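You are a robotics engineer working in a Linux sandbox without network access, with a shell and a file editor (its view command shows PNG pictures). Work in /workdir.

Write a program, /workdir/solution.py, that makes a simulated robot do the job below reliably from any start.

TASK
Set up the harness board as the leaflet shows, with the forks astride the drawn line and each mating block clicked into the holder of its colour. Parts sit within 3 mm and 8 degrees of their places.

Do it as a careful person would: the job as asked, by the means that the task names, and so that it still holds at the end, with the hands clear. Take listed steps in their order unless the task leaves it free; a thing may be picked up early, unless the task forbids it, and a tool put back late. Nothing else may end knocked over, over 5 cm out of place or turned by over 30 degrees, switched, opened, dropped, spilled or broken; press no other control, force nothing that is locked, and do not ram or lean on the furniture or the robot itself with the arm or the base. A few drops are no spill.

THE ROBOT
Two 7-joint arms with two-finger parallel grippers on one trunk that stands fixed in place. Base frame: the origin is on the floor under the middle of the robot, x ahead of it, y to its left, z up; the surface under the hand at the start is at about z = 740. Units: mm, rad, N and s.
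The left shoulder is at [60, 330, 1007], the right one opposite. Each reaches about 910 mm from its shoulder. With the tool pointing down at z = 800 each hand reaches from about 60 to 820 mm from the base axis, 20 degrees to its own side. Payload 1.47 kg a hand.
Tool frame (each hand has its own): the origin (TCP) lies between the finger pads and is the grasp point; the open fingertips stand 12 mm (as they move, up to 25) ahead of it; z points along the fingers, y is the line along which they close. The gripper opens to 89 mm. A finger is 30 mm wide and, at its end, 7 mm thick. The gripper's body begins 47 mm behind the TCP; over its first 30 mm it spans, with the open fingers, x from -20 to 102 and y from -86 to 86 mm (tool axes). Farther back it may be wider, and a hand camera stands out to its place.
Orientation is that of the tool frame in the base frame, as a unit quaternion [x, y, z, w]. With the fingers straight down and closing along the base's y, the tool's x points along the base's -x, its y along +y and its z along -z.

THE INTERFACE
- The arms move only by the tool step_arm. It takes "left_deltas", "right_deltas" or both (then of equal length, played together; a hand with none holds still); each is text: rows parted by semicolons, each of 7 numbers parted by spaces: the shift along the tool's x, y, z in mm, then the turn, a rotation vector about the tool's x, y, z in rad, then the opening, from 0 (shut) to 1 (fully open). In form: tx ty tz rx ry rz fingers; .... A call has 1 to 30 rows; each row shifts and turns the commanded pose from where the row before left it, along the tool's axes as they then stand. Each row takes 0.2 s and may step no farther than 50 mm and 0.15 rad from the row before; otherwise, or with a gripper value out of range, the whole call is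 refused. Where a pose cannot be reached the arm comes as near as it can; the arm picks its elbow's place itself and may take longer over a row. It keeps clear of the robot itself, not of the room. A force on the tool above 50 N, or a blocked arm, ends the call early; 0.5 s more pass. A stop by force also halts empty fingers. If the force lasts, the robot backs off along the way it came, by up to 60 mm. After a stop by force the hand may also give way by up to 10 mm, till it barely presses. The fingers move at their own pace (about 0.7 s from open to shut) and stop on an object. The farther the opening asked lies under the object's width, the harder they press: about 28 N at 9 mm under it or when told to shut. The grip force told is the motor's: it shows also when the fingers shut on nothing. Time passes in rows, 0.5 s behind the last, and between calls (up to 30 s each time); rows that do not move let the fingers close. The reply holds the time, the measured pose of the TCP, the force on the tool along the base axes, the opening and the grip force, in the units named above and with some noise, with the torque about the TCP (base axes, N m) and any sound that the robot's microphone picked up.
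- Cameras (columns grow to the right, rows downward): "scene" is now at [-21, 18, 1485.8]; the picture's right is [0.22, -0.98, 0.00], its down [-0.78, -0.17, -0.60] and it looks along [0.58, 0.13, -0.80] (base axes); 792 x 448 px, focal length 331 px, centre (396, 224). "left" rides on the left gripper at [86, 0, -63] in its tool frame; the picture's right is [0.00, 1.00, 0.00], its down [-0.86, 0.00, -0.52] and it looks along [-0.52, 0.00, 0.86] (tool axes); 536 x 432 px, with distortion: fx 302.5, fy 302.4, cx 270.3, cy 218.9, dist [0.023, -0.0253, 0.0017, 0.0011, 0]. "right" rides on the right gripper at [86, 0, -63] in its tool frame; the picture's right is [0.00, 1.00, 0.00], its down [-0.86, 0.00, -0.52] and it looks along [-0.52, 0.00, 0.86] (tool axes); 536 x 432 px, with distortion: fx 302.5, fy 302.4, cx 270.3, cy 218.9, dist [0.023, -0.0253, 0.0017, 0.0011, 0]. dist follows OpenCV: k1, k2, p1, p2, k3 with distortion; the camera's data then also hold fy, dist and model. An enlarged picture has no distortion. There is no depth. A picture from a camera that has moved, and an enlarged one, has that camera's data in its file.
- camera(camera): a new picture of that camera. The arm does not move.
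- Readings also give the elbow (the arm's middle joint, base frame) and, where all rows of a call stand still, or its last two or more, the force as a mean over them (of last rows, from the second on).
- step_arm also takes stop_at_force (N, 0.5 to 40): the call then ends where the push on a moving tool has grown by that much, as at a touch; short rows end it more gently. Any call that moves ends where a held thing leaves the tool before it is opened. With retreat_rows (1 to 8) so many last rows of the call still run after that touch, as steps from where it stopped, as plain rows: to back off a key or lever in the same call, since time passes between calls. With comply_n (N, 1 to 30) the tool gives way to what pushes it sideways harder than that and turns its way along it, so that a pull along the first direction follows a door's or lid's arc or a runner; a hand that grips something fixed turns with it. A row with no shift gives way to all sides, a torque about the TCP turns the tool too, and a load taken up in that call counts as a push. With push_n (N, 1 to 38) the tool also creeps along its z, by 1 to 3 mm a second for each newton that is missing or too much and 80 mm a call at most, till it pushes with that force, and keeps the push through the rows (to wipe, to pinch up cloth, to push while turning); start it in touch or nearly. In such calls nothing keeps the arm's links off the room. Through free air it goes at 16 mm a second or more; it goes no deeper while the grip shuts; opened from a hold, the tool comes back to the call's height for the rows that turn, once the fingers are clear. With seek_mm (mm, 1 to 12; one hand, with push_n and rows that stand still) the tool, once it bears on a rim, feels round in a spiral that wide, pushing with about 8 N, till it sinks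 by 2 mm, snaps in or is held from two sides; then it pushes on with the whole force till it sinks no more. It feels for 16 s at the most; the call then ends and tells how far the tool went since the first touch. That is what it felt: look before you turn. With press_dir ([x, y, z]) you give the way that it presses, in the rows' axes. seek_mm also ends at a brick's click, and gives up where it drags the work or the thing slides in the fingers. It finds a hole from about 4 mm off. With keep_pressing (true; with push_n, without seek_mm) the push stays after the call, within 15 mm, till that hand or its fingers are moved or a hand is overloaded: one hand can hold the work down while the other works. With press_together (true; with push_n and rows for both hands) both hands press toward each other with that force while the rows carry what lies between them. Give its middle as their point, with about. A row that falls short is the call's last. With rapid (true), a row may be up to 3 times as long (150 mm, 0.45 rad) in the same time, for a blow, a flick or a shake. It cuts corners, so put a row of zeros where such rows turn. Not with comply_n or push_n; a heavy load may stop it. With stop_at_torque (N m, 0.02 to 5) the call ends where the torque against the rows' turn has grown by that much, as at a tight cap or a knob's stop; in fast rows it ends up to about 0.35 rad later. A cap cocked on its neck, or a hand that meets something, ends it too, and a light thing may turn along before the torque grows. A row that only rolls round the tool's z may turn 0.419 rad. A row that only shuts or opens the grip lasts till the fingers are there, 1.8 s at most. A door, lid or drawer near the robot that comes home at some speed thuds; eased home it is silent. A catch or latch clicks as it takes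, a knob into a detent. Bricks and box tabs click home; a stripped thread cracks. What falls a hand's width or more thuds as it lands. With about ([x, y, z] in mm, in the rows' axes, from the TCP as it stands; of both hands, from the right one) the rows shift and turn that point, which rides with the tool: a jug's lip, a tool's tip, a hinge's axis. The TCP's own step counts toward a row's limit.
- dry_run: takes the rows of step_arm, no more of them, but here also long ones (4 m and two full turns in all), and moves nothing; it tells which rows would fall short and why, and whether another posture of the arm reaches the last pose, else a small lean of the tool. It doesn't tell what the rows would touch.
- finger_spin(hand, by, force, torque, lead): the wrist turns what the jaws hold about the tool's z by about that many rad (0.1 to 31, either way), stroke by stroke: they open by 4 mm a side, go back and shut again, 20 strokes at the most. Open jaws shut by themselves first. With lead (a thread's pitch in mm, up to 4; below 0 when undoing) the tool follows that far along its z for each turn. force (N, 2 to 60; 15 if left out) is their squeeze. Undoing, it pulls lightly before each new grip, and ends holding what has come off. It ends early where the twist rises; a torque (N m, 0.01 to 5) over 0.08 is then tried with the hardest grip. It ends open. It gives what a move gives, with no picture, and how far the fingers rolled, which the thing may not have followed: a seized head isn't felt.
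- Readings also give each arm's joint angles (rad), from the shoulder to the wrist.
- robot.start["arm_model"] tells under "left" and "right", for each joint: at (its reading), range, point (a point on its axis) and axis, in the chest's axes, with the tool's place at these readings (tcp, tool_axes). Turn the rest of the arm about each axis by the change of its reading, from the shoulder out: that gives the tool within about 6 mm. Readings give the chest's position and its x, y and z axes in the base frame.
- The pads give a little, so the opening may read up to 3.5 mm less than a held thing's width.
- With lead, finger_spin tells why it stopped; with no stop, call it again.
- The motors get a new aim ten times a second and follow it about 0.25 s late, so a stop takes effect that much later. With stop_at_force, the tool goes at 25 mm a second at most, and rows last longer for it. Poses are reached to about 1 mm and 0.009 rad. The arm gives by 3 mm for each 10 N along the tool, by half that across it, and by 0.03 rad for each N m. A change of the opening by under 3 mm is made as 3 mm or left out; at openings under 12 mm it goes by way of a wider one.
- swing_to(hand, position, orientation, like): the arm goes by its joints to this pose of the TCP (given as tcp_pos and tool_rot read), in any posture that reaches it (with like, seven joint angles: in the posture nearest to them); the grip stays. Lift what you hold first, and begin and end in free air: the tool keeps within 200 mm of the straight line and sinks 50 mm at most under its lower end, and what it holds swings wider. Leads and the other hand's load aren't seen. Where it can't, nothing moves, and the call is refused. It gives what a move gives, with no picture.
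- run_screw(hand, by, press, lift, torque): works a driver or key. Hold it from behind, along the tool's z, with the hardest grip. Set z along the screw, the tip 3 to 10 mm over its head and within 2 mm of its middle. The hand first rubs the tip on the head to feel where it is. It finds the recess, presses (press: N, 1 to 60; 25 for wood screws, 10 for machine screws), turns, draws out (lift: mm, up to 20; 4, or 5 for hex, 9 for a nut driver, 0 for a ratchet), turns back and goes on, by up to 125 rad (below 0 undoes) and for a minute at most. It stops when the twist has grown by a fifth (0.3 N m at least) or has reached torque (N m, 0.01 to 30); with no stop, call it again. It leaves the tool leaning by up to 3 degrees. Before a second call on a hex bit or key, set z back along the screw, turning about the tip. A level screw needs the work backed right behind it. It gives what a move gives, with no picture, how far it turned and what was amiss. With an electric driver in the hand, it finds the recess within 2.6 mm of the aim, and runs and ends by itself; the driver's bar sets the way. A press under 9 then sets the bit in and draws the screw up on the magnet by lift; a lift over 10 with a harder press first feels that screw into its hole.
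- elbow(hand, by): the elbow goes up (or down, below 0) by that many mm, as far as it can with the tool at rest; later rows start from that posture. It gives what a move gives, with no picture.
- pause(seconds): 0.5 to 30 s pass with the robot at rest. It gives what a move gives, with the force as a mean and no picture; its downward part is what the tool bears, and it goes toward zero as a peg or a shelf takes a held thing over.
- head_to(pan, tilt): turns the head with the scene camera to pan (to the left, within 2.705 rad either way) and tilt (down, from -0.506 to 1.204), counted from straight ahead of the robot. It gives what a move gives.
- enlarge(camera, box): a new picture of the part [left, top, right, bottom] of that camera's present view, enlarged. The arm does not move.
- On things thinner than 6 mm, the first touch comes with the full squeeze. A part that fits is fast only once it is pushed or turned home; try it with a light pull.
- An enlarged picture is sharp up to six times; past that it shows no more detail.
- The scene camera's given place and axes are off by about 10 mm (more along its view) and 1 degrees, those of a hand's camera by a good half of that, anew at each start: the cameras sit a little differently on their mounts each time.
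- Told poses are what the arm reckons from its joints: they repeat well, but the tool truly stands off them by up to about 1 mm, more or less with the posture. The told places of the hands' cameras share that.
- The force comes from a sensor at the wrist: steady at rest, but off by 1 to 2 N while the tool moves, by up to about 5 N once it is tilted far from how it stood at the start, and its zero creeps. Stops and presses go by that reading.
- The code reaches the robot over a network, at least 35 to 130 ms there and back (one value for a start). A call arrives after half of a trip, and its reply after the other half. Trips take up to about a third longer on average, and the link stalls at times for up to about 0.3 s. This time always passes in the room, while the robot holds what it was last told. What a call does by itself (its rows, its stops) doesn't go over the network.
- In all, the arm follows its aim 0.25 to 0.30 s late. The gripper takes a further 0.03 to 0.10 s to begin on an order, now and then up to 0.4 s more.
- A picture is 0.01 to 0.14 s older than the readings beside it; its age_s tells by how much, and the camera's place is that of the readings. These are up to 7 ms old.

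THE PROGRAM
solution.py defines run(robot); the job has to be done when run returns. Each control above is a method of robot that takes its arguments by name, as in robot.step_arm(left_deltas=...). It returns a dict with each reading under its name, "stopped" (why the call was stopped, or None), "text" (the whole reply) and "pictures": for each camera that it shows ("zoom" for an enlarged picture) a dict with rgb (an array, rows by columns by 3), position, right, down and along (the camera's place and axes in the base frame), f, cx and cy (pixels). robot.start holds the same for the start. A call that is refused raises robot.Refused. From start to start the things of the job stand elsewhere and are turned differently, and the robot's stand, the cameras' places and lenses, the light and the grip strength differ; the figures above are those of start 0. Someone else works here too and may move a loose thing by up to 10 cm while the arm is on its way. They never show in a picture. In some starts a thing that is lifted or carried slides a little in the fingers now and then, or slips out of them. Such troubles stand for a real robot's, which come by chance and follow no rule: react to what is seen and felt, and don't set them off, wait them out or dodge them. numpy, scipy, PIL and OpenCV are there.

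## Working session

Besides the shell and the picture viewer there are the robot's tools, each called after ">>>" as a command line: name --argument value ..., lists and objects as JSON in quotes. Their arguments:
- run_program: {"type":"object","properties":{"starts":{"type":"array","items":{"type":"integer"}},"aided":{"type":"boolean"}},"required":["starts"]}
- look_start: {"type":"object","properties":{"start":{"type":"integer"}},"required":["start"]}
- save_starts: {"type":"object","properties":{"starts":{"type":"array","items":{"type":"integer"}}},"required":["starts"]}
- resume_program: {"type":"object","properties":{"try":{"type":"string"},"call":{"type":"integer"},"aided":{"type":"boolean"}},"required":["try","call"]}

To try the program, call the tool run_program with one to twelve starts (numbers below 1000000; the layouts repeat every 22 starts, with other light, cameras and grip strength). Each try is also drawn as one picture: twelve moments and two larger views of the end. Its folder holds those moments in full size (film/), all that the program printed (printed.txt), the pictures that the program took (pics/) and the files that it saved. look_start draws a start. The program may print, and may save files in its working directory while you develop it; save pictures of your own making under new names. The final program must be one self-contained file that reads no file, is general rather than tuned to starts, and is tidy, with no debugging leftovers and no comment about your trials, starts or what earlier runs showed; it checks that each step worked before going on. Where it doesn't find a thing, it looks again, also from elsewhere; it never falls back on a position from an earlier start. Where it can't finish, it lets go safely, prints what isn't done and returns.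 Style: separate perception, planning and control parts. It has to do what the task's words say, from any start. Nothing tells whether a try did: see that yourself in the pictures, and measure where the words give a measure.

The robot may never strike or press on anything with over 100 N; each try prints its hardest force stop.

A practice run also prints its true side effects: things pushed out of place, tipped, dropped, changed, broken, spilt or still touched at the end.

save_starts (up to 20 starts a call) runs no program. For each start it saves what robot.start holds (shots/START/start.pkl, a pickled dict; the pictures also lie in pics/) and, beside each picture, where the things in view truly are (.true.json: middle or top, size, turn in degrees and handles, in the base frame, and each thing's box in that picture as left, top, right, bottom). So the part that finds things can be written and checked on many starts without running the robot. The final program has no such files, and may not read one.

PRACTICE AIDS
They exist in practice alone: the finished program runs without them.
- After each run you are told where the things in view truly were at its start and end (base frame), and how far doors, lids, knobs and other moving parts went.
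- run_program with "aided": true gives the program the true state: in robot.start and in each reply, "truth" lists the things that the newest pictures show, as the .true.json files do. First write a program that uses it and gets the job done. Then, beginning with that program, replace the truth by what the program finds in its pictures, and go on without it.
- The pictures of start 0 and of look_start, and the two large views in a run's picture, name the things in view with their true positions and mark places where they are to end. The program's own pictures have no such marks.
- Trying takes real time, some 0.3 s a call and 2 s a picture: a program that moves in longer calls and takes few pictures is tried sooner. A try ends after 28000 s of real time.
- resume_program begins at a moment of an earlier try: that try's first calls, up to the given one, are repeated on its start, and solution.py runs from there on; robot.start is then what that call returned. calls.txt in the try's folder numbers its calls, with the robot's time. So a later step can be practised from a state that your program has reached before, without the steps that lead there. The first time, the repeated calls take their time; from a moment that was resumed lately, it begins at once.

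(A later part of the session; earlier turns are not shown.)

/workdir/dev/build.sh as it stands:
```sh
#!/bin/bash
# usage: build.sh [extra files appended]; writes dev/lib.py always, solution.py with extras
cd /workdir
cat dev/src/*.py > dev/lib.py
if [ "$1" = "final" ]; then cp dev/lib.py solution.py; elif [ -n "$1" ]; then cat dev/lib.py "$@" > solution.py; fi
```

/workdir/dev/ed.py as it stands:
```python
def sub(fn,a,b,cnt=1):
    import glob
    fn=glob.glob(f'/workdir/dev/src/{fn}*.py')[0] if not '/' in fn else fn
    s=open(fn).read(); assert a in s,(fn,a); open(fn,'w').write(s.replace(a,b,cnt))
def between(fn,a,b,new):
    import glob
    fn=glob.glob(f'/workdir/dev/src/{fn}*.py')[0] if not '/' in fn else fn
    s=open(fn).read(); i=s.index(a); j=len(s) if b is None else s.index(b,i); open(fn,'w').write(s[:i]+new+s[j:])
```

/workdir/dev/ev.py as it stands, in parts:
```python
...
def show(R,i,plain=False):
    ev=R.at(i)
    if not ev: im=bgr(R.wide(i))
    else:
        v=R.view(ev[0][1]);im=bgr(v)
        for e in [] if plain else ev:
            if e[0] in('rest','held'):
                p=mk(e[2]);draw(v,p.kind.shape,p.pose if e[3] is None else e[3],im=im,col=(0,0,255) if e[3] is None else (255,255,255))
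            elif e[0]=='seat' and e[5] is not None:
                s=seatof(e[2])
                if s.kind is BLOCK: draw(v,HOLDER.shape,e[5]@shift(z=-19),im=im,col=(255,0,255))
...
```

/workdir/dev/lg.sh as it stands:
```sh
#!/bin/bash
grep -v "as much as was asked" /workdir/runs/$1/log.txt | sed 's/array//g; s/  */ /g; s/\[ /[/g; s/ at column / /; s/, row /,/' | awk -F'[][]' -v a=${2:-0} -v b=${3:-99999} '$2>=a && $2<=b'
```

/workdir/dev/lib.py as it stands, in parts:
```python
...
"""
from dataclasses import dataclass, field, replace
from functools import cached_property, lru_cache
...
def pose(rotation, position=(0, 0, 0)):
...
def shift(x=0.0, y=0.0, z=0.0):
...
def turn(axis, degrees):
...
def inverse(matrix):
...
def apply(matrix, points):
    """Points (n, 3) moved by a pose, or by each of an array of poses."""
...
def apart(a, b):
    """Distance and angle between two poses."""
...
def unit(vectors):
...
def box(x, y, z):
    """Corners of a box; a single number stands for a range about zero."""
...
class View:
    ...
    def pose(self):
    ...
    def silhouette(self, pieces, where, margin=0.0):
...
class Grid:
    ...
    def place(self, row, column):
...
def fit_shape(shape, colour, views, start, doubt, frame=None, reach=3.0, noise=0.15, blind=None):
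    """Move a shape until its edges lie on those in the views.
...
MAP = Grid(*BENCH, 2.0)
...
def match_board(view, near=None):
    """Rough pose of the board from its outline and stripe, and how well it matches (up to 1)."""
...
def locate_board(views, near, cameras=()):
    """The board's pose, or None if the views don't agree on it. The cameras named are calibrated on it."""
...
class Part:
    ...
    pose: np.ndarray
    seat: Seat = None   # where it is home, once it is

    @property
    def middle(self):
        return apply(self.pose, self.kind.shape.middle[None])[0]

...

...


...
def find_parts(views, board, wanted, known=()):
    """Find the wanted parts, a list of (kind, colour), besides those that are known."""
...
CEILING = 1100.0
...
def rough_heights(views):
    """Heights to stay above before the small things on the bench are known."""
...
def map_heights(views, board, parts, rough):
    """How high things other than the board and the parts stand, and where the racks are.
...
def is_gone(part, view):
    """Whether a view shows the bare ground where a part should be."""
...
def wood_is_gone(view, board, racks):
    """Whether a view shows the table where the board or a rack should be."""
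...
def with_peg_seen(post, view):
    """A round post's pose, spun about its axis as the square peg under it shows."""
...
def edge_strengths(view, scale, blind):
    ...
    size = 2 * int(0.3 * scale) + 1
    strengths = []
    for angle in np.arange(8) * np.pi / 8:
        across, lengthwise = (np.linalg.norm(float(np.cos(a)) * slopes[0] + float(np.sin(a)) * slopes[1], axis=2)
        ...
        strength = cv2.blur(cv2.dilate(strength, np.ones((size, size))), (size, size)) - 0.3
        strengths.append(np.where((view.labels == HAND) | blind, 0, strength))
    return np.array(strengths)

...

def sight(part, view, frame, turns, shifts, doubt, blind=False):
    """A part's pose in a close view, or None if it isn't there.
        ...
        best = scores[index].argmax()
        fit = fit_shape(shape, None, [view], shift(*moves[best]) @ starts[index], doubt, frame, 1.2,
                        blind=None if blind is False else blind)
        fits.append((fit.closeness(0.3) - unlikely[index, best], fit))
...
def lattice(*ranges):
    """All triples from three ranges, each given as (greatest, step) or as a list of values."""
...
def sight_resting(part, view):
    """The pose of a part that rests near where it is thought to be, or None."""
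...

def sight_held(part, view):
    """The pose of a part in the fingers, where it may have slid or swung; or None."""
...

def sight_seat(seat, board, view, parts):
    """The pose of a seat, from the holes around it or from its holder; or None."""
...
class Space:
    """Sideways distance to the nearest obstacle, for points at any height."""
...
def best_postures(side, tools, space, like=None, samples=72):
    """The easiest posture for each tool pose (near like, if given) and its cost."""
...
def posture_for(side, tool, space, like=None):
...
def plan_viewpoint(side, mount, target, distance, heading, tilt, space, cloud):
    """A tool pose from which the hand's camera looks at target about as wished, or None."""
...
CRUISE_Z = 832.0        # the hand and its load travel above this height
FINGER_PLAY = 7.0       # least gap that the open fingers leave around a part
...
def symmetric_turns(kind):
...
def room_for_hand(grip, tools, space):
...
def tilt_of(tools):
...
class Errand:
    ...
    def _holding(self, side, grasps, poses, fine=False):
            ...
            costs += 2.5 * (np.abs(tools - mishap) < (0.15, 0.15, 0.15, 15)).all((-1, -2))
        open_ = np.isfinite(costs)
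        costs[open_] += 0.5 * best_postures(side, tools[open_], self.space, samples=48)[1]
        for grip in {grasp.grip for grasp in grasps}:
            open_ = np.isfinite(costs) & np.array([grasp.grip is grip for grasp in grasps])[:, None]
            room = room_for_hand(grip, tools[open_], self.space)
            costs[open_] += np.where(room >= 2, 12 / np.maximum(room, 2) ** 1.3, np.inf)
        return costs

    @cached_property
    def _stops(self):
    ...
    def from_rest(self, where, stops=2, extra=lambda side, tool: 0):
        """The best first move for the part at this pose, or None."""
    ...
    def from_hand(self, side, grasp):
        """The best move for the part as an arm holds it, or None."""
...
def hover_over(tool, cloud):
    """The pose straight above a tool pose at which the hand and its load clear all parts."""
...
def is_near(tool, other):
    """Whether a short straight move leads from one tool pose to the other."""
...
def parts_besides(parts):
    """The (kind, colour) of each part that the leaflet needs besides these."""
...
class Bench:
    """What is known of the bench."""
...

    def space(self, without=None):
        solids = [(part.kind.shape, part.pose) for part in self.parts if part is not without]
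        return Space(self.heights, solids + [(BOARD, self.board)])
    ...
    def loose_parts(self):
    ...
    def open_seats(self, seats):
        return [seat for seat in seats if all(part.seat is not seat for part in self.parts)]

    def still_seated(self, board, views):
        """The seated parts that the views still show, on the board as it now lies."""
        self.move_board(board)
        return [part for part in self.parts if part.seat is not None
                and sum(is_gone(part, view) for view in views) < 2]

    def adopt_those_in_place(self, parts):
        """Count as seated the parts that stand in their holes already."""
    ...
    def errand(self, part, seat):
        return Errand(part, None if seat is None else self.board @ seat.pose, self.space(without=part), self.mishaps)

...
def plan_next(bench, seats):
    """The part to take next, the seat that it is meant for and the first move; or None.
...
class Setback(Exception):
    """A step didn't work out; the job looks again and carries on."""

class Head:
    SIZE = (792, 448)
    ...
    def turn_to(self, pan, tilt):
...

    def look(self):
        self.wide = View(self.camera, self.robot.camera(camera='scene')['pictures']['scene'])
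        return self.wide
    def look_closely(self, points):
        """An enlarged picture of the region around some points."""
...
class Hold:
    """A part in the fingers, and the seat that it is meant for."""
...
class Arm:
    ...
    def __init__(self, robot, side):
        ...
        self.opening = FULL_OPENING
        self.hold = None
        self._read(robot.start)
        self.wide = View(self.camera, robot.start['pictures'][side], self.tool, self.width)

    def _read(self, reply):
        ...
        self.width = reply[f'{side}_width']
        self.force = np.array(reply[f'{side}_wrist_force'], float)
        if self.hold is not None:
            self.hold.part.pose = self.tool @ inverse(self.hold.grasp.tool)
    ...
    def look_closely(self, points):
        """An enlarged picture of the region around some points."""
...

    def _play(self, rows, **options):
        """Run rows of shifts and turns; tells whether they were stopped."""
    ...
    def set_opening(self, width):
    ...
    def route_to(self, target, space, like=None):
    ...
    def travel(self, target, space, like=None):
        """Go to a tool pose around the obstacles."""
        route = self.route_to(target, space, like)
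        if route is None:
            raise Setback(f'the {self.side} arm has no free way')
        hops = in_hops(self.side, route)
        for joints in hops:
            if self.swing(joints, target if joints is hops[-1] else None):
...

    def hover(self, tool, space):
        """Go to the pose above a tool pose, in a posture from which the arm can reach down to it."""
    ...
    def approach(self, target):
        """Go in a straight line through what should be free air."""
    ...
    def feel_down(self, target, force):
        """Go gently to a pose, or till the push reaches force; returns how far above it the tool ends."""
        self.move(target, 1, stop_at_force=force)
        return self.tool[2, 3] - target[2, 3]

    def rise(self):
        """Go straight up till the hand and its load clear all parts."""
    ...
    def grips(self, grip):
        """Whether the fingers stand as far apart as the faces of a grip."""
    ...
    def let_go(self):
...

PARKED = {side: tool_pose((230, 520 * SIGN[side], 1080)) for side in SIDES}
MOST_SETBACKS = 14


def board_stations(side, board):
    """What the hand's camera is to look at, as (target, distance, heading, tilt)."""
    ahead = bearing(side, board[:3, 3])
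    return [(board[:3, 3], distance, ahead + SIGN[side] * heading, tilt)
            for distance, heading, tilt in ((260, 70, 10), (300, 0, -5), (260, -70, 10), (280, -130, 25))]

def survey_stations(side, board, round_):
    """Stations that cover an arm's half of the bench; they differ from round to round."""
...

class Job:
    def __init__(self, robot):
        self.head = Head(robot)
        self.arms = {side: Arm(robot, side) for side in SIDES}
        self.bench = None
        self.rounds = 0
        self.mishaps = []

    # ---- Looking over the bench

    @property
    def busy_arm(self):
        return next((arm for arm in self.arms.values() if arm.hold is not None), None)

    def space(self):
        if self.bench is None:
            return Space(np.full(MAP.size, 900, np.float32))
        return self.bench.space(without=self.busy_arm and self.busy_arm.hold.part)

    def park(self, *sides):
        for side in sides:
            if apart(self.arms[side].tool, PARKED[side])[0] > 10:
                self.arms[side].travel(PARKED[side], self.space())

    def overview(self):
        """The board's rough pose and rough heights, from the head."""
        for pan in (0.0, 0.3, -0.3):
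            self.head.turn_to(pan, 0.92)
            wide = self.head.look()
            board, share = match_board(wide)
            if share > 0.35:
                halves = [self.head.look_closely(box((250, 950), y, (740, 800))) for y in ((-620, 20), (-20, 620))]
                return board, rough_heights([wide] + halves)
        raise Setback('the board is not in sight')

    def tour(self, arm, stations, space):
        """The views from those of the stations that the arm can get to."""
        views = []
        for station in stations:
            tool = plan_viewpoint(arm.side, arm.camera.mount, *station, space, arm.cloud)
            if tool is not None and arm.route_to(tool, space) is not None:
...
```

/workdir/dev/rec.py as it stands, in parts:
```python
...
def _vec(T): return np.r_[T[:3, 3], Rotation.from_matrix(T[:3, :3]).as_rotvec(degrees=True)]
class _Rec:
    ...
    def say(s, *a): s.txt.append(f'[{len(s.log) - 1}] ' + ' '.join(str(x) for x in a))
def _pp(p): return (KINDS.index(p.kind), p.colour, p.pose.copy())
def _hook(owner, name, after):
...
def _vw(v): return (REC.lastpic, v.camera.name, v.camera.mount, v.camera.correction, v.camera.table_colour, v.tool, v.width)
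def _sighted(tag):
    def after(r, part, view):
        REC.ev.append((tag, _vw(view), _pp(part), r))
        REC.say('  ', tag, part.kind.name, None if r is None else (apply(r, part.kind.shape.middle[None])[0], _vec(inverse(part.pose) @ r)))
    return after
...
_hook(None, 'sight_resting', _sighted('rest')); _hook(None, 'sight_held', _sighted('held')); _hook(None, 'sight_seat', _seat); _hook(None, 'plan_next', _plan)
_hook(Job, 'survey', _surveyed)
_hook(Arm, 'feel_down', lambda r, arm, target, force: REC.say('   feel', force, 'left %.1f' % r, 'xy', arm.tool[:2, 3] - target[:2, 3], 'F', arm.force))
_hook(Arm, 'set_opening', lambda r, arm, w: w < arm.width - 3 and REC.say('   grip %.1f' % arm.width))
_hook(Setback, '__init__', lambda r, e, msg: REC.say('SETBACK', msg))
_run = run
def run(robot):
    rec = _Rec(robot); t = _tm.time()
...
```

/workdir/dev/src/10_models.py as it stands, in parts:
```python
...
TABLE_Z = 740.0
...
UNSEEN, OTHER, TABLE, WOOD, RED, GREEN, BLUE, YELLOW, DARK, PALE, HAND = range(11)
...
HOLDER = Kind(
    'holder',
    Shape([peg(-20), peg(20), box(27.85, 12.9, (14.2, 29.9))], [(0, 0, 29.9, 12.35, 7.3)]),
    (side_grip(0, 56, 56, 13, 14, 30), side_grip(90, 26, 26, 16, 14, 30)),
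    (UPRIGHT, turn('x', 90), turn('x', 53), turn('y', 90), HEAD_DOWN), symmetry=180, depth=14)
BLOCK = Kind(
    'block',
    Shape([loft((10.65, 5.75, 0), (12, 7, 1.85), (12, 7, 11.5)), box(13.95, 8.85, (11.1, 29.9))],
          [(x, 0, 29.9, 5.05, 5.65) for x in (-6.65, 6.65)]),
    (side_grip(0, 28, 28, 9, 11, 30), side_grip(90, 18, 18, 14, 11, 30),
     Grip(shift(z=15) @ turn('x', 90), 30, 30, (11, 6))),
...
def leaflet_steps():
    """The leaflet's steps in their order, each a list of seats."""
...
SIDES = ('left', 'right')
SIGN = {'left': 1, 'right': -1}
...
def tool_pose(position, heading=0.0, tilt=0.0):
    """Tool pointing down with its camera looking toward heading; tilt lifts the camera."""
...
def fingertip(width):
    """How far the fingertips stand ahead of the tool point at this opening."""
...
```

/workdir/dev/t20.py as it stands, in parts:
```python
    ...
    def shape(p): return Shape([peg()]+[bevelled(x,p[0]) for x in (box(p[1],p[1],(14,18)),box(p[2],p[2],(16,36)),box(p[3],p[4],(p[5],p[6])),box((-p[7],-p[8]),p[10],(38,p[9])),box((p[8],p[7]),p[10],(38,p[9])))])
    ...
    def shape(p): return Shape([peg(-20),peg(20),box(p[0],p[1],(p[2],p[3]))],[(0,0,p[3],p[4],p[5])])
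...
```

```bash
cd /workdir/dev && python - <<'E'
from ed import *
# ---- perception
sub('28',"def sight(part, view, frame, turns, shifts, doubt, blind=False):","def sight(part, view, frame, turns, shifts, doubt, blind=None):")
sub('28',"""        fit = fit_shape(shape, None, [view], shift(*moves[best]) @ starts[index], doubt, frame, 1.2,
                        blind=None if blind is False else blind)""","""        fit = fit_shape(shape, None, [view], shift(*moves[best]) @ starts[index], doubt, frame, 1.2, blind=blind)""")
sub('28',"""    strengths = []
    for angle""","""    hidden = (view.labels == HAND) | (blind is not None and blind)
    strengths = []
    for angle""")
sub('28',"np.where((view.labels == HAND) | blind, 0, strength)","np.where(hidden, 0, strength)")
between('28','def sight_held','def sight_seat','''def sight_held(part, grip, view):
    """The pose of a part in the fingers, where it may have slid or swung; or None."""
    pads = view.tool @ shift(z=fingertip(view.width) - 12)
    if part.kind.round:
        pads[:3, 3] = (part.pose @ grip.frame)[:3, 3]
    rolls = (12, 3) if part.kind.round else [0]
    where = sight(part, view, pads, lattice(rolls, (21, 1.5), [0]), lattice((7, 0.7), (0.7, 0.7), (9, 1)),
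                  (1.5, 0.7, 1.5, 3 if part.kind.round else 0.7, 2, 0.7))
    if where is None:
        return None
    if grip.edge_on and apart(where, part.pose)[1] < 5:
        return pose(part.pose[:3, :3], where[:3, 3])
    return with_peg_seen(replace(part, pose=where), view) if part.kind.round else where


def as_far_as(known, seen, eye):
    """A pose seen from an eye, moved along the line of sight to the distance of a known one."""
    line = unit(seen[:3, 3] - eye)
    return shift(*line * (line @ (known - seen)[:3, 3])) @ seen


def as_felt(seen, eye, lower):
    """A pose seen from an eye, moved along the line of sight because its tip was felt to be lower."""
    line = unit(seen[:3, 3] - eye)
    return shift(*line * lower * -line[2] / (line[2] ** 2 + 0.12)) @ seen


def is_home(part, view):
    """Whether a part stands where it is thought to be, with its pegs in the board."""
    pieces = part.kind.shape.pieces
    sunk = view.silhouette(pieces, part.pose, 4) & ~view.silhouette(
        [piece for piece in pieces if piece[:, 2].max() > part.kind.depth + 1], part.pose, 1.5)
    where = sight(part, view, shift(*part.middle), lattice([0], [0], [0]), lattice((3, 0.75), (3, 0.75), [0]),
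                  (1.5, 1.5, 1.5, 3, 3, 3), sunk)
    return (where is not None and np.linalg.norm(replace(part, pose=where).middle - part.middle) < 3.5
            and where[2, 2] > np.cos(np.radians(8)))


''')
# ---- planning
sub('44',"""        return costs

    @cached""","""        open_ = np.isfinite(costs)
        hovering = best_postures(side, shift(z=CRUISE_Z - TABLE_Z) @ tools[open_], self.space, samples=48)[1]
        costs[open_] += 0.1 * hovering
        return costs

    @cached""")
sub('48',"""        return [seat for seat in seats if all(part.seat is not seat for part in self.parts)]
""","""        return [seat for seat in seats if all(part.seat is not seat for part in self.parts)]

    def ready_seats(self, seats):
        \"\"\"The open seats, less those of blocks whose holder isn't in place.\"\"\"
        holders = [part.colour for part in self.parts if part.kind is HOLDER and part.seat is not None]
        return [seat for seat in self.open_seats(seats) if seat.kind is not BLOCK or seat.colour in holders]
""")
# ---- control
sub('60','''class Head:''','''class BadHold(Setback):
    """A setback after which the part in the fingers has to be taken anew."""


class Head:''')
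sub('60','''    seat: Seat


class Arm:''','''    seat: Seat
    setbacks: int = 0


class Arm:''')
sub('60',"""        self.hold = None
        self._read(robot.start)""","""        self.hold = None
        self.snapped = False
        self._read(robot.start)""")
sub('60',"""        self.force = np.array(reply[f'{side}_wrist_force'], float)
""","""        self.snapped |= 'snap' in str(reply.get('heard'))
""")
sub('60',"""    def look(self):
        reply = self.robot.camera(camera=self.side)""","""    def find_load_at(self, where):
        \"\"\"Take note of the true pose of the part held.\"\"\"
        self.hold.part.pose = where
        self.hold.grasp = replace(self.hold.grasp, tool=inverse(where) @ self.tool)

    def look(self):
        reply = self.robot.camera(camera=self.side)""")
sub('60',"""    def _play(self""","""    def look_at(self, part):
        return self.look_closely(part.middle + box(*[part.kind.shape.radius] * 3))

    def _play(self""")
sub('60',"""        route = self.route_to(target, space, like)
        if route is None:
""","""        route = self.route_to(target, space, like)
        if route is None and self.climb(space):
            route = self.route_to(target, space, like)
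        if route is None:
""")
sub('60',"""    def hover(self""","""    def climb(self, space):
        \"\"\"Go some way straight up, if there is room; tells whether that worked.\"\"\"
        higher = shift(z=min(90, CEILING - self.tool[2, 3])) @ self.tool
        return (higher[2, 3] > self.tool[2, 3] + 10 and posture_for(self.side, higher, space, self.joints) is not None
                and not self.move(higher, 5, stop_at_force=6))

    def hover(self""")
sub('60',"""        self.move(target, 1, stop_at_force=force)
""","""        self.snapped = False
        self.move(target, 1, stop_at_force=force)
""")
between('70','PARKED =','def board_stations','''PARKED = {side: tool_pose((230, 520 * SIGN[side], 1080)) for side in SIDES}
MOST_SETBACKS = 20
MOST_MOVES = 70
SAG = 0.8       # how far the tool goes on after a gentle touch
# Shifts along the line of sight and turns that are tried in turn when a part misses its seat.
DITHERS = ((0, 0), (0, 0), (0, 5), (1.8, 0), (0, -5), (-1.8, 0), (3.5, 0), (-3.5, 0))


''')
between('70','class Job:',None,'''class Job:
    def __init__(self, robot):
        self.head = Head(robot)
        self.arms = {side: Arm(robot, side) for side in SIDES}
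        self.rough = np.full(MAP.size, 900, np.float32)
        self.bench = None
        self.surveys = self.moves = 0
        self.dead_ends = Counter()
        self.aim = None
        self.mishaps = []

    # ---- Looking over the bench

    @property
    def busy_arm(self):
        return next((arm for arm in self.arms.values() if arm.hold is not None), None)

    @property
    def held(self):
        return [arm.hold.part for arm in self.arms.values() if arm.hold is not None]

    def space(self):
        return Space(self.rough) if self.bench is None else self.bench.space(*self.held)

    def park(self, *sides):
        for side in sides:
            if apart(self.arms[side].tool, PARKED[side])[0] > 10:
                self.arms[side].travel(PARKED[side], self.space())

    def overview(self):
        """The board's rough pose and rough heights, from the head."""
        for pan in (0.0, 0.3, -0.3):
            self.head.turn_to(pan, 0.92)
            wide = self.head.look()
            board, share = match_board(wide)
            if share > 0.35:
                halves = [self.head.look_closely(box((250, 950), y, (740, 800))) for y in ((-620, 20), (-20, 620))]
                return board, rough_heights([wide] + halves)
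        raise Setback('the board is not in sight')

    def tour(self, arm, stations, space):
        """The views from those of the stations that the arm can get to."""
        views = []
        for station in stations:
            tool = plan_viewpoint(arm.side, arm.camera.mount, *station, space, arm.cloud)
            if tool is not None and arm.route_to(tool, space) is not None:
                arm.travel(tool, space)
                views.append(arm.look())
        arm.travel(PARKED[arm.side], space)
        return views

    def survey(self):
        """Find the board, the parts and what else stands on the bench."""
        self.park(*SIDES)
        near, self.rough = self.overview()
        space, round_ = Space(self.rough), self.surveys
        self.surveys += 1
        views = [view for side, arm in self.arms.items()
                 for view in self.tour(arm, survey_stations(side, near, round_), space)]
        board = locate_board(views, near, [arm.camera for arm in self.arms.values() if self.bench is None])
        if board is None:
            raise Setback('the views of the board disagree')
        seated = self.bench.still_seated(board, views) if self.bench else []
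        loose = find_parts(views, board, parts_besides(seated + self.held), seated)
        heights, racks = map_heights(views, board, seated + loose, self.rough)
        self.bench = Bench(board, seated + loose + self.held, heights, racks, self.mishaps)
        self.bench.adopt_those_in_place(loose)

    def look_for_changes(self, arm):
        """Take a picture and make sure that what it shows is still where it was."""
        view, bench = arm.look(), self.bench
        gone = [part for part in bench.parts if part not in self.held and is_gone(part, view)]
        if gone or wood_is_gone(view, bench.board, bench.racks):
            raise Setback('something on the bench has moved')

    def inspect(self):
        """Look at the board from several sides and make sure that all parts are still in it."""
        bench = self.bench
        self.park(*SIDES)
        arm = self.arms['left' if bench.board[1, 3] > 0 else 'right']
        views = self.tour(arm, board_stations(arm.side, bench.board), self.space())
        board = locate_board(views, bench.board)
        if board is None or len(bench.still_seated(board, views)) < len(bench.parts) - len(bench.loose_parts()):
            raise Setback('the board is not as it was left')

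    # ---- Taking a part

    def take(self, part, seat, move):
        for _ in range(4):
            arm = self.arms[move.side]
            self.park(*set(SIDES) - {move.side})
            self.aim = part.pose @ move.grasp.tool
            arm.set_opening(move.grasp.opening + FINGER_PLAY)
            arm.hover(self.aim, self.space())
            self.look_for_changes(arm)
            where = sight_resting(part, arm.look_at(part))
            if where is None:
                raise Setback(f'a {part.kind.name} is not where it was')
            part.pose = where
            move = self.bench.errand(part, seat).from_rest(where, extra=lambda side, tool: 3 * (
                side != arm.side or not is_near(tool, self.aim)))
            if move is None:
                raise Setback(f'a {part.kind.name} cannot be taken as it lies')
            if move.side == arm.side and is_near(where @ move.grasp.tool, self.aim):
                return self.grasp(arm, Hold(part, move.grasp, seat))
        raise Setback(f'no grasp suits a {part.kind.name}')

    def grasp(self, arm, hold):
        part, grip = hold.part, hold.grasp.grip
        tool = part.pose @ hold.grasp.tool
        room = room_for_hand(grip, tool[None], self.bench.space(part))[0]
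        arm.set_opening(hold.grasp.opening + min(FINGER_PLAY, room - 2))
        arm.approach(hover_over(tool, arm.cloud))
        arm.approach(shift(z=6) @ tool)
        arm.approach(tool)
        arm.set_opening(grip.width - 12)
        arm.hold = hold
        if not arm.grips(grip):
            raise Setback(f'the fingers missed a {part.kind.name}')
        arm.rise()
        self.sight_load(arm, arm.look_at(part), grip.edge_on)

    def sight_load(self, arm, view, keep_distance):
        """Measure how the part sits in the fingers; its distance from the camera may be better known already."""
        part, grip = arm.hold.part, arm.hold.grasp.grip
        where = sight_held(part, grip, view) if arm.grips(grip) else None
        if where is None:
            raise BadHold(f'a {part.kind.name} has slipped')
        arm.find_load_at(as_far_as(part.pose, where, view.eye) if keep_distance else where)

    # ---- Putting it down or in

    def put(self, arm):
        hold = arm.hold
        move = self.bench.errand(hold.part, hold.seat).from_hand(arm.side, hold.grasp)
        if move is None:
            raise BadHold(f'there is no way on with a {hold.part.kind.name}')
        self.aim = move.goal @ hold.grasp.tool
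        arm.hover(self.aim, self.space())
        self.look_for_changes(arm)
        if move.final:
            self.insert(arm, move.goal)
        else:
            self.set_down(arm, move.goal)

    def set_down(self, arm, goal):
        hold = arm.hold
        self.sight_load(arm, arm.look_at(hold.part), hold.grasp.grip.edge_on)
        tool = goal @ hold.grasp.tool
        arm.approach(hover_over(tool, arm.cloud))
        arm.approach(shift(z=6) @ tool)
        arm.feel_down(shift(z=-5) @ tool, 3)
        arm.let_go()
        hold.part.pose = goal
        arm.rise()

    def insert(self, arm, goal):
        hold = arm.hold
        part, seat, depth = hold.part, hold.seat, hold.part.kind.depth
        for attempt, (farther, spin) in enumerate(DITHERS):
            arm.approach(shift(z=depth + 9) @ goal @ hold.grasp.tool)
            view = arm.look_closely(apply(goal, box(45, 45, (depth, depth + 45))))
            self.sight_load(arm, view, attempt > 0 or hold.grasp.grip.edge_on)
            goal = self.sight_goal(hold, view)
            eye = apply(inverse(arm.tool), view.eye[None])
            aside = farther * unit((goal[:3, 3] - view.eye) * (1, 1, 0))
            short = self.push_in(arm, shift(*aside) @ goal @ turn('z', spin) @ hold.grasp.tool)
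            if arm.snapped if part.kind is BLOCK else short < depth / 2:
                return self.leave_in_seat(arm, goal)
            if short > depth - 6:
                arm.find_load_at(as_felt(part.pose, apply(arm.tool, eye)[0], short - depth))
        raise BadHold(f'the {seat.name} does not go in')

    def sight_goal(self, hold, view):
        """The pose of the seat in a close view, turned as the part is."""
        where = sight_seat(hold.seat, self.bench.board, view, self.bench.parts)
        if where is None:
            raise Setback(f'the place of the {hold.seat.name} is not in sight')
        return min(where @ symmetric_turns(hold.part.kind), key=lambda goal: apart(goal, hold.part.pose)[1])

    def push_in(self, arm, tool):
        """Lower the load to its seat, firmly once it has entered; returns how far above it the load ends."""
        kind = arm.hold.part.kind
        arm.approach(shift(z=kind.depth + 5) @ tool)
        short = arm.feel_down(shift(z=-4) @ tool, 5) - 4 + SAG
        if kind is BLOCK and short < kind.depth - 3:
            for force in (30, 38):
                if not arm.snapped:
                    arm.feel_down(shift(z=-20) @ tool, force)
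        elif 2.5 < short < kind.depth - 4:
            short = arm.feel_down(shift(z=-6) @ tool, 12) - 6 + SAG
        return short

    def leave_in_seat(self, arm, goal):
        """Let go and, unless a snap has told so, make sure by sight that the part is home."""
        part, seat = arm.hold.part, arm.hold.seat
        arm.let_go()
        part.pose = goal
        arm.rise()
        if part.kind is not BLOCK and not is_home(part, arm.look_at(part)):
            raise Setback(f'the {seat.name} does not stand right')
        part.seat = seat

    # ---- Setbacks

    def back_off(self, keep_load):
        """Get the hands clear of the bench; a load is kept through one setback at most."""
        for arm in self.arms.values():
            if arm.hold is not None and not arm.grips(arm.hold.grasp.grip):
                self.bench.parts.remove(arm.hold.part)
                arm.let_go()
            arm.rise()
            if arm.hold is not None:
                arm.hold.setbacks += 1
                if arm.hold.setbacks > 1 or not keep_load:
                    self.put_aside(arm)

    def put_aside(self, arm):
        """Put the load on a free part of the table or, failing that, on whatever is under it."""
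        move = self.bench.errand(arm.hold.part, None).from_hand(arm.side, arm.hold.grasp)
        if move is not None and arm.hold.setbacks < 4:
            arm.hover(move.goal @ arm.hold.grasp.tool, self.space())
        height = apply(arm.tool, arm.cloud)[:, 2].min() - TABLE_Z
        if not arm.move(shift(z=15 - height) @ arm.tool, 3, stop_at_force=5):
            arm.feel_down(shift(z=-25) @ arm.tool, 3)
        arm.let_go()
        arm.rise()

    # ---- The whole

    def assemble(self):
        """Work through the leaflet; a step is left unfinished only after several fresh looks."""
        for step in leaflet_steps():
            while (seats := self.bench.ready_seats(step)) and self.moves < MOST_MOVES:
                if self.busy_arm is None:
                    plan = plan_next(self.bench, seats)
                    if plan is None:
                        self.dead_ends[step[0].kind] += 1
                        if self.dead_ends[step[0].kind] > 3:
                            break
                        raise Setback(f'no {step[0].kind.name} can be taken')
                    self.moves += 1
                    self.take(*plan)
                self.put(self.busy_arm)
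                self.aim = None

    def carry_out(self, troubles):
        """Do the job, looking over the bench anew after each setback, and end with the hands clear."""
        keep_load = True
        for rounds_left in range(MOST_SETBACKS, -4, -1):
            try:
                self.back_off(keep_load and rounds_left > 0)
                if rounds_left > 0:
                    self.survey()
                    self.assemble()
                    self.inspect()
                return self.park(*SIDES)
            except troubles as trouble:
                print(f'Setback: {trouble}.')
                keep_load = not isinstance(trouble, BadHold)
                if self.aim is not None:
                    self.mishaps.append(self.aim)
                self.aim = None


def run(robot):
    job = Job(robot)
    job.carry_out((Setback, robot.Refused, ValueError))
    seats = sum(leaflet_steps(), [])
    undone = job.bench.open_seats(seats) if job.bench else seats
    print('Not done: ' + '; '.join(seat.name for seat in undone) + '.' if undone else 'The board is set up.')
''')
sub('48',"""    def space(self, without=None):
        solids = [(part.kind.shape, part.pose) for part in self.parts if part is not without]""","""    def space(self, *left_out):
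        solids = [(part.kind.shape, part.pose) for part in self.parts if part not in left_out]""")
sub('48',"self.space(without=part)","self.space(part)")
sub('00',"from dataclasses","from collections import Counter\nfrom dataclasses")
sub('60',"""        return self.tool[2, 3] - target[2, 3]""","""        return self.tool[2, 3] - target[2, 3]""")
# wrapper
sub('/workdir/dev/rec.py',"""    def after(r, part, view):
        REC.ev.append((tag, _vw(view), _pp(part), r))
        REC.say('  ', tag, part.kind.name, None if r is None else (apply(r, part.kind.shape.middle[None])[0], _vec(inverse(part.pose) @ r)))""",
"""    def after(r, part, *rest):
        view = rest[-1]; f = sight.fit
        if tag == 'home': ok, r = r, f.pose
        REC.ev.append((tag, _vw(view), _pp(part), r))
        REC.say('  ', tag, part.kind.name, None if r is None else (apply(r, part.kind.shape.middle[None])[0], _vec(inverse(part.pose) @ r)), 'sup %.2f' % f.support, ok if tag == 'home' else '')""")
sub('/workdir/dev/rec.py',"_hook(Job, 'survey', _surveyed)","_hook(Job, 'survey', _surveyed); _hook(None, 'is_home', _sighted('home')); _hook(Job, 'push_in', lambda r, job, arm, tool: REC.say('   PUSH', arm.hold.part.kind.name, 'w', arm.hold.grasp.grip.width, 'tilt %.0f' % tilt_of(tool), 'short %.1f' % r, arm.snapped))")
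sub('/workdir/dev/rec.py',"_hook(Arm, 'feel_down', lambda r, arm, target, force: REC.say('   feel', force, 'left %.1f' % r, 'xy', arm.tool[:2, 3] - target[:2, 3], 'F', arm.force))","_hook(Arm, 'feel_down', lambda r, arm, target, force: force != 5 and REC.say('   feel', force, 'left %.1f' % r))")
sub('/workdir/dev/rec.py',"_run = run\n","""_co = Job.carry_out
Job.carry_out = lambda self, troubles: _co(self, troubles[:2])
_run = run
""")
sub('/workdir/dev/ev.py',"if e[0] in('rest','held'):","if e[0] in('rest','held','home'):")
E
./build.sh dev/rec.py; python -c "import sys; sys.path.insert(0,'/workdir'); import solution"
```

```text
(no output)
```

>>> run_program --starts '[5,6,8,17]' --aided true

```text
start 5: the program ran to its end; ended at 2829 s after 1764 calls; force stops 0; side effects: none; picture: runs/020_start5/film.png
truly, at the start (base frame, mm): harness board middle [579.0, 117.0, 750.0], turned -91.0 degrees; wire fork middle [498.0, 454.0, 771.0], turned 104.0 degrees; wire fork middle [379.0, 336.0, 771.0], turned 32.0 degrees; wire fork middle [741.0, 344.0, 771.0], turned 153.0 degrees; wire fork middle [435.0, 295.0, 771.0], turned -62.0 degrees; wire fork middle [372.0, 64.0, 771.0], turned -25.0 degrees; corner post middle [646.0, 426.0, 770.0], turned -62.0 degrees; corner post middle [424.0, 188.0, 770.0], turned 86.0 degrees; corner post middle [404.0, 440.0, 770.0], turned -34.0 degrees; corner post middle [724.0, 132.0, 770.0], turned -43.0 degrees; green holder middle [482.0, -336.0, 755.0], turned -94.0 degrees; red holder middle [692.0, -297.0, 755.0], turned -127.0 degrees; blue holder middle [799.0, -175.0, 755.0], turned -2.0 degrees; green mating block middle [720.0, 43.0, 749.0], turned -150.0 degrees; red mating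 block middle [304.0, 27.0, 749.0], turned -131.0 degrees; blue mating block middle [686.0, -224.0, 749.0], turned -43.0 degrees
truly, at the end (base frame, mm): harness board middle [579.0, 117.0, 750.0], turned -91.0 degrees; wire fork middle [620.0, 156.0, 777.0], turned 88.0 degrees; wire fork middle [581.0, 197.0, 777.0], turned 180.0 degrees; wire fork middle [538.0, 78.0, 777.0], turned 89.0 degrees; wire fork middle [579.0, 117.0, 777.0], turned -1.0 degrees; wire fork middle [617.0, 36.0, 777.0], turned 179.0 degrees; corner post middle [660.0, 155.0, 776.0], turned 179.0 degrees; corner post middle [580.0, 157.0, 776.0], turned -2.0 degrees; corner post middle [661.0, 235.0, 776.0], turned 92.0 degrees; corner post middle [578.0, 77.0, 776.0], turned 89.0 degrees; green holder middle [498.0, 59.0, 761.0], turned -91.0 degrees; red holder middle [562.0, 237.0, 761.0], turned -1.0 degrees; blue holder middle [636.0, -4.0, 761.0], turned 179.0 degrees; green mating block middle [498.0, 59.0, 780.0], turned 89.0 degrees; red mating block middle [400.0, -184.0, 755.0], turned -5.0 degrees; blue mating block middle [636.0, -4.0, 780.0], turned 179.0 degrees
Setback: the left arm was stopped on its way.
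Setback: the left arm cannot get there (it found no way there; nothing moved).
Setback: the right arm cannot get there (it found no way there; nothing moved).
survey: only 13
Setback: something on the bench has moved.
Setback: the views of the board disagree.
Setback: the views of the board disagree.
Setback: the views of the board disagree.
Setback: the views of the board disagree.
survey: only 13
Setback: the place of the post at column 0, row 0 is not in sight.
survey: only 13
Setback: something on the bench has moved.
survey: only 13
Setback: something on the bench has moved.
survey: only 13
Setback: the post at column 0, row 0 does not go in.
survey: only 13
Setback: the fingers missed a block.
Setback: the views of the board disagree.
Setback: the views of the board disagree.
Setback: the views of the board disagree.
Setback: the views of the board disagree.
Setback: the views of the board disagree.
Setback: the views of the board disagree.
Setback: the views of the board disagree.
Not done: red block at column 0, row 2.5; blue block at column 6, row 0.5; green block at column 4.5, row 4.
calls 1765 real 2745 in robot 2404

start 6: the program ran to its end; ended at 2200 s after 1265 calls; force stops 0; side effects: none; picture: runs/020_start6/film.png
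truly, at the start (base frame, mm): harness board middle [687.0, 90.0, 750.0], turned -90.0 degrees; wire fork middle [822.0, 264.0, 771.0], turned 16.0 degrees; wire fork middle [624.0, 432.0, 771.0], turned 54.0 degrees; wire fork middle [769.0, 416.0, 771.0], turned -144.0 degrees; wire fork middle [427.0, 226.0, 771.0], turned -132.0 degrees; wire fork middle [722.0, 434.0, 771.0], turned 73.0 degrees; corner post middle [540.0, 261.0, 770.0], turned -125.0 degrees; corner post middle [493.0, 148.0, 770.0], turned 136.0 degrees; corner post middle [842.0, 320.0, 770.0], turned 54.0 degrees; corner post middle [493.0, 311.0, 770.0], turned -107.0 degrees; green holder middle [451.0, 34.0, 755.0], turned 81.0 degrees; red holder middle [487.0, -169.0, 755.0], turned 83.0 degrees; blue holder middle [591.0, -245.0, 755.0], turned -142.0 degrees; green mating block middle [833.0, 47.0, 749.0], turned -119.0 degrees; red mating block middle [832.0, -259.0, 749.0], turned 106.0 degrees; blue mating block middle [503.0, -27.0, 749.0], turned 25.0 degrees
truly, at the end (base frame, mm): harness board middle [687.0, 90.0, 750.0], turned -90.0 degrees; wire fork middle [687.0, 170.0, 777.0], turned 0.0 degrees; wire fork middle [727.0, 130.0, 777.0], turned -90.0 degrees; wire fork middle [647.0, 50.0, 777.0], turned -90.0 degrees; wire fork middle [727.0, 10.0, 777.0], turned -1.0 degrees; wire fork middle [687.0, 90.0, 777.0], turned 180.0 degrees; corner post middle [687.0, 50.0, 776.0], turned 89.0 degrees; corner post middle [767.0, 130.0, 776.0], turned -91.0 degrees; corner post middle [687.0, 130.0, 776.0], turned 0.0 degrees; corner post middle [767.0, 210.0, 776.0], turned 89.0 degrees; green holder middle [607.0, 30.0, 761.0], turned 90.0 degrees; red holder middle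 [667.0, 210.0, 761.0], turned 0.0 degrees; blue holder middle [747.0, -30.0, 761.0], turned 180.0 degrees; green mating block middle [607.0, 30.0, 780.0], turned 90.0 degrees; red mating block middle [667.0, 210.0, 780.0], turned 1.0 degrees; blue mating block middle [747.0, -30.0, 780.0], turned 180.0 degrees
Setback: the left arm cannot get there (it found no way there; nothing moved).
The board is set up.
calls 1266 real 2486 in robot 1938

start 8: the program ran to its end; ended at 1260 s after 698 calls; force stops 0; side effects: none; picture: runs/020_start8/film.png
truly, at the start (base frame, mm): harness board middle [587.0, -60.0, 750.0], turned -90.0 degrees; wire fork middle [750.0, 91.0, 771.0], turned -14.0 degrees; wire fork middle [413.0, 189.0, 771.0], turned -32.0 degrees; wire fork middle [735.0, 225.0, 771.0], turned 68.0 degrees; wire fork middle [583.0, 335.0, 752.0], turned -92.0 degrees; wire fork middle [750.0, 48.0, 771.0], turned -78.0 degrees; corner post middle [562.0, 277.0, 750.0], turned 61.0 degrees; corner post middle [433.0, 8.0, 770.0], turned -96.0 degrees; corner post middle [374.0, 40.0, 770.0], turned 139.0 degrees; corner post middle [402.0, 230.0, 770.0], turned 178.0 degrees; green holder middle [535.0, -396.0, 755.0], turned -167.0 degrees; red holder middle [730.0, -82.0, 755.0], turned -127.0 degrees; blue holder middle [404.0, -108.0, 755.0], turned -131.0 degrees; green mating block middle [774.0, -330.0, 749.0], turned -148.0 degrees; red mating block middle [746.0, -178.0, 749.0], turned 12.0 degrees; blue mating block middle [428.0, -419.0, 749.0], turned 125.0 degrees
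truly, at the end (base frame, mm): harness board middle [587.0, -60.0, 750.0], turned -90.0 degrees; wire fork middle [627.0, -140.0, 777.0], turned -4.0 degrees; wire fork middle [627.0, -20.0, 777.0], turned -90.0 degrees; wire fork middle [587.0, 20.0, 777.0], turned 0.0 degrees; wire fork middle [547.0, -100.0, 777.0], turned 89.0 degrees; wire fork middle [587.0, -60.0, 777.0], turned 0.0 degrees; corner post middle [587.0, -100.0, 776.0], turned -180.0 degrees; corner post middle [667.0, 60.0, 776.0], turned 179.0 degrees; corner post middle [667.0, -19.0, 776.0], turned -90.0 degrees; corner post middle [587.0, -20.0, 776.0], turned -91.0 degrees; green holder middle [508.0, -120.0, 761.0], turned 90.0 degrees; red holder middle [567.0, 60.0, 761.0], turned 0.0 degrees; blue holder middle [648.0, -180.0, 761.0], turned 0.0 degrees; green mating block middle [508.0, -120.0, 780.0], turned 90.0 degrees; red mating block middle [567.0, 60.0, 780.0], turned 0.0 degrees; blue mating block middle [648.0, -180.0, 780.0], turned -180.0 degrees
Setback: the left arm cannot get there (it found no way there; nothing moved).
Setback: the left arm was stopped on its way.
Setback: the left hand met something.
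The board is set up.
calls 699 real 1249 in robot 1059

start 17: the program ran to its end; ended at 1228 s after 731 calls; force stops 0; side effects: none; picture: runs/020_start17/film.png
truly, at the start (base frame, mm): harness board middle [687.0, 90.0, 750.0], turned -90.0 degrees; wire fork middle [465.0, 332.0, 771.0], turned -69.0 degrees; wire fork middle [865.0, 432.0, 771.0], turned 157.0 degrees; wire fork middle [471.0, 226.0, 771.0], turned 129.0 degrees; wire fork middle [746.0, 443.0, 771.0], turned 15.0 degrees; wire fork middle [541.0, 397.0, 771.0], turned -114.0 degrees; corner post middle [714.0, 403.0, 750.0], turned 3.0 degrees; corner post middle [552.0, 216.0, 770.0], turned 39.0 degrees; corner post middle [845.0, 343.0, 770.0], turned 7.0 degrees; corner post middle [830.0, 112.0, 770.0], turned -91.0 degrees; green holder middle [501.0, 141.0, 755.0], turned 174.0 degrees; red holder middle [720.0, -233.0, 755.0], turned 12.0 degrees; blue holder middle [516.0, 28.0, 755.0], turned 145.0 degrees; green mating block middle [526.0, -87.0, 749.0], turned -131.0 degrees; red mating block middle [552.0, -282.0, 749.0], turned 36.0 degrees; blue mating block middle [459.0, -126.0, 749.0], turned -31.0 degrees
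truly, at the end (base frame, mm): harness board middle [687.0, 90.0, 750.0], turned -90.0 degrees; wire fork middle [687.0, 90.0, 777.0], turned -180.0 degrees; wire fork middle [687.0, 170.0, 777.0], turned -180.0 degrees; wire fork middle [727.0, 10.0, 777.0], turned -180.0 degrees; wire fork middle [647.0, 50.0, 777.0], turned -90.0 degrees; wire fork middle [727.0, 130.0, 777.0], turned -90.0 degrees; corner post middle [687.0, 130.0, 776.0], turned -178.0 degrees; corner post middle [767.0, 130.0, 776.0], turned 178.0 degrees; corner post middle [767.0, 210.0, 776.0], turned 1.0 degrees; corner post middle [687.0, 50.0, 776.0], turned -88.0 degrees; green holder middle [607.0, 30.0, 761.0], turned -90.0 degrees; red holder middle [667.0, 210.0, 761.0], turned 0.0 degrees; blue holder middle [747.0, -30.0, 761.0], turned -180.0 degrees; green mating block middle [607.0, 30.0, 780.0], turned 90.0 degrees; red mating block middle [667.0, 210.0, 780.0], turned 0.0 degrees; blue mating block middle [747.0, -30.0, 780.0], turned 0.0 degrees
survey: only 14
Setback: the left hand was stopped as it rose.
Setback: the fingers missed a holder.
The board is set up.
calls 732 real 1268 in robot 1090
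```

```bash
cd /workdir/dev && cat > sg.sh <<'E'
#!/bin/bash
/workdir/dev/lg.sh "$@" | grep -v " rest \| seat \| grip \|home .*True\| held .*sup 0.[789]" | sed 's/; the commanded pose is now the measured one//' | cut -c1-150
E
chmod +x sg.sh; ./sg.sh 020_start5 | head -90
```

```text
[60] SURVEY [578.4 116.5 760. -0. -0. -91.3] 15 parts, 15 loose
[60] PLAN post [645.7 425.1 770.7] post 2,0 left w 20 tilt 0>0 final cost 1.3
[78] PUSH post w 20 tilt -1 short -0.5 False
[81] PLAN post [423.1 188.1 770.8] post 0,0 left w 20 tilt 0>0 final cost 1.3
[93] reply stopped (left hand): the held thing left the tool; the commanded pose is now the measured []
[93] SETBACK the left arm was stopped on its way
[152] SURVEY [578.4 116.6 760. -0. -0. -91.3] 15 parts, 14 loose
[152] PLAN post [403.4 439.1 770.7] post 0,0 left w 20 tilt 0>0 final cost 1.4
[170] PUSH post w 20 tilt -0 short -0.2 False
[173] PLAN post [724.2 131.5 770.7] post 4,2 left w 20 tilt -13>-13 final cost 1.6
[190] PUSH post w 20 tilt -14 short 0.1 False
[193] PLAN post [456.2 126.1 749.9] post 2,2 left w 20 tilt 26>26 [401.6 -59.6 749.9] cost 11.2
[211] feel 3 left 4.3
[213] PLAN post [375. -75. 749.9] post 2,2 left w 20 tilt 64>-26 final cost 3.6
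[216] REFUSED it found no way there; nothing moved
[216] SETBACK the left arm cannot get there (it found no way there; nothing moved)
[276] SURVEY [578.4 116.5 760. -0. -0. -91.3] 15 parts, 12 loose
[276] PLAN post [371.4 -74.1 749.9] post 2,2 left w 20 tilt 51>-39 final cost 4.3
[296] PUSH post w 20 tilt -35 short 0.1 False
[299] PLAN fork [372.5 64. 770.9] fork 5,1 left w 26 tilt -0>-0 final cost 0.8
[318] PUSH fork w 26 tilt 1 short 0.7 False
[321] PLAN fork [498.7 453.6 770.9] fork 2,1 left w 26 tilt 0>0 final cost 0.9
[339] PUSH fork w 26 tilt 1 short 1.5 False
[342] PLAN fork [434.9 294.5 770.9] fork 3,2 left w 26 tilt 0>-0 final cost 1.1
[360] PUSH fork w 26 tilt -0 short 1.2 False
[363] PLAN fork [740.7 344.5 770.9] fork 4,3 left w 26 tilt -0>0 final cost 1.3
[380] PUSH fork w 26 tilt -1 short 0.9 False
[383] PLAN fork [379.1 335.8 770.9] fork 1,2 left w 26 tilt -13>-13 final cost 1.3
[400] PUSH fork w 26 tilt -12 short 0.3 False
[403] PLAN holder [798.4 -175. 755. ] blue holder 6,0.5 right w 26 tilt 26>26 [585. -405. 740.] cost 5.1
[418] held holder (([798.6, -177.1, 845.4]), ([-0.2, -0.3, -0.9, -0. , 0.4, -0.1])) sup 1.00 
[424] feel 3 left 5.8
[426] PLAN holder [585. -405. 755.] blue holder 6,0.5 right w 56 tilt 0>0 final cost 0.8
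[438] held holder (([584.7, -404.2, 846. ]), ([-0.1, 0.6, -0.7, 1.1, 0. , 0. ])) sup 1.00 
[442] held holder (([635.9, -4.1, 784.3]), ([0. , -0.1, 0.1, -0.1, 0. , 0.1])) sup 1.00 
[444] PUSH holder w 56 tilt 1 short 11.8 False
[446] held holder (([636.1, -5. , 782.6]), ([0.1, 1.3, -1.9, -0.1, 0. , -0.1])) sup 1.00 
[448] PUSH holder w 56 tilt 1 short 2.4 False
[451] PLAN holder [481.1 -336.1 755.1] green holder 4.5,4 right w 56 tilt 0>0 final cost 0.8
[470] PUSH holder w 56 tilt -0 short 0.5 False
[473] PLAN holder [691.3 -297.5 755. ] red holder 0,2.5 right w 56 tilt 26>26 final cost 3.6
[484] held holder (([691.3, -298.4, 846.4]), ([-0.3, 0.7, -0.7, 0.6, -0. , -0. ])) sup 1.00 
[489] held holder (([560.1, 237.7, 779.3]), ([0.1, 0.2, -4. , 1.8, 0.2, 0.1])) sup 1.00 
[491] PUSH holder w 56 tilt 28 short 1.1 False
[494] PLAN block [685.1 -225.1 748.9] blue block 6,0.5 right w 28 tilt 64>-26 final cost 5.1
[514] feel 30 left 18.6
[514] PUSH block w 28 tilt -27 short 2.1 True
[516] PLAN block [719.3 42.7 748.8] green block 4.5,4 left w 28 tilt 13>13 [362.1 -187.5 748.9] cost 9.2
[537] feel 3 left 4.8
[539] PLAN block [375. -195. 748.9] green block 4.5,4 right w 28 tilt 64>-26 final cost 4.8
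[563] feel 30 left 19.5
[563] PUSH block w 28 tilt -26 short 1.9 True
[565] PLAN block [304. 26.7 748.9] red block 0,2.5 right w 28 tilt 51>-39 [300. -225. 740.] cost 6.0
[568] REFUSED it found no way there; nothing moved
[568] SETBACK the right arm cannot get there (it found no way there; nothing moved)
[632] SURVEY [579.8 196.6 760. -0. -0. -91.2] 13 parts, 8 loose
[632] PLAN post [659.5 155. 776.7] post 0,0 left w 20 tilt -0>0 final cost 1.5
[636] SETBACK something on the bench has moved
[700] SETBACK the views of the board disagree
[762] SETBACK the views of the board disagree
[821] SETBACK the views of the board disagree
[880] SETBACK the views of the board disagree
[941] SURVEY [580. 196.5 760. -0. -0. -91.2] 13 parts, 8 loose
[941] PLAN post [659.2 154.9 776.8] post 0,0 left w 20 tilt 0>-0 final cost 1.6
[958] SETBACK the place of the post 0,0 is not in sight
[1022] SURVEY [580. 196.5 760. -0. -0. -91.2] 13 parts, 8 loose
[1025] SETBACK something on the bench has moved
[1029] feel 3 left 11.6
[1095] SURVEY [581.1 236.8 760. -0. -0. -91.2] 13 parts, 11 loose
[1095] PLAN post [661.3 234.9 776.7] post 2,0 left w 20 tilt -0>0 final cost 1.3
[1099] SETBACK something on the bench has moved
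[1160] SURVEY [580.1 196.8 760. -0. -0. -91.2] 13 parts, 10 loose
[1160] PLAN post [577.8 76.6 776.7] post 0,0 left w 20 tilt 0>0 final cost 2.2
[1179] PUSH post w 20 tilt -1 short 15.0 False
[1183] PUSH post w 20 tilt -1 short 14.0 False
[1187] PUSH post w 20 tilt -2 short 13.6 False
[1191] PUSH post w 20 tilt -2 short 13.7 False
[1195] PUSH post w 20 tilt -2 short 14.1 False
[1199] PUSH post w 20 tilt -3 short 14.0 False
[1203] PUSH post w 20 tilt -4 short 13.7 False
[1207] PUSH post w 20 tilt -3 short 13.7 False
[1207] SETBACK the post 0,0 does not go in
[1212] feel 3 left 8.2
[1272] SURVEY [578.7 116.6 760. -0. -0. -91.3] 13 parts, 3 loose
[1272] PLAN post [373.9 -75.7 770.8] post 2,0 left w 20 tilt -0>-0 final cost 1.6
[1291] PUSH post w 20 tilt -1 short 0.1 False
[1294] PLAN post [376.3 118.6 770.7] post 4,2 right w 20 tilt 0>-0 final cost 2.2
[1315] PUSH post w 20 tilt 0 short 0.3 False
[1318] PLAN block [303.5 26.6 748.9] red block 0,2.5 right w 28 tilt -26>64 [300. -225. 740.] cost 6.1
[1333] held block (([375.4, -119.9, 845.8]), ([0.2, -0.7, -0.9, -0.6, -0. , -0. ])) sup 1.00 
```

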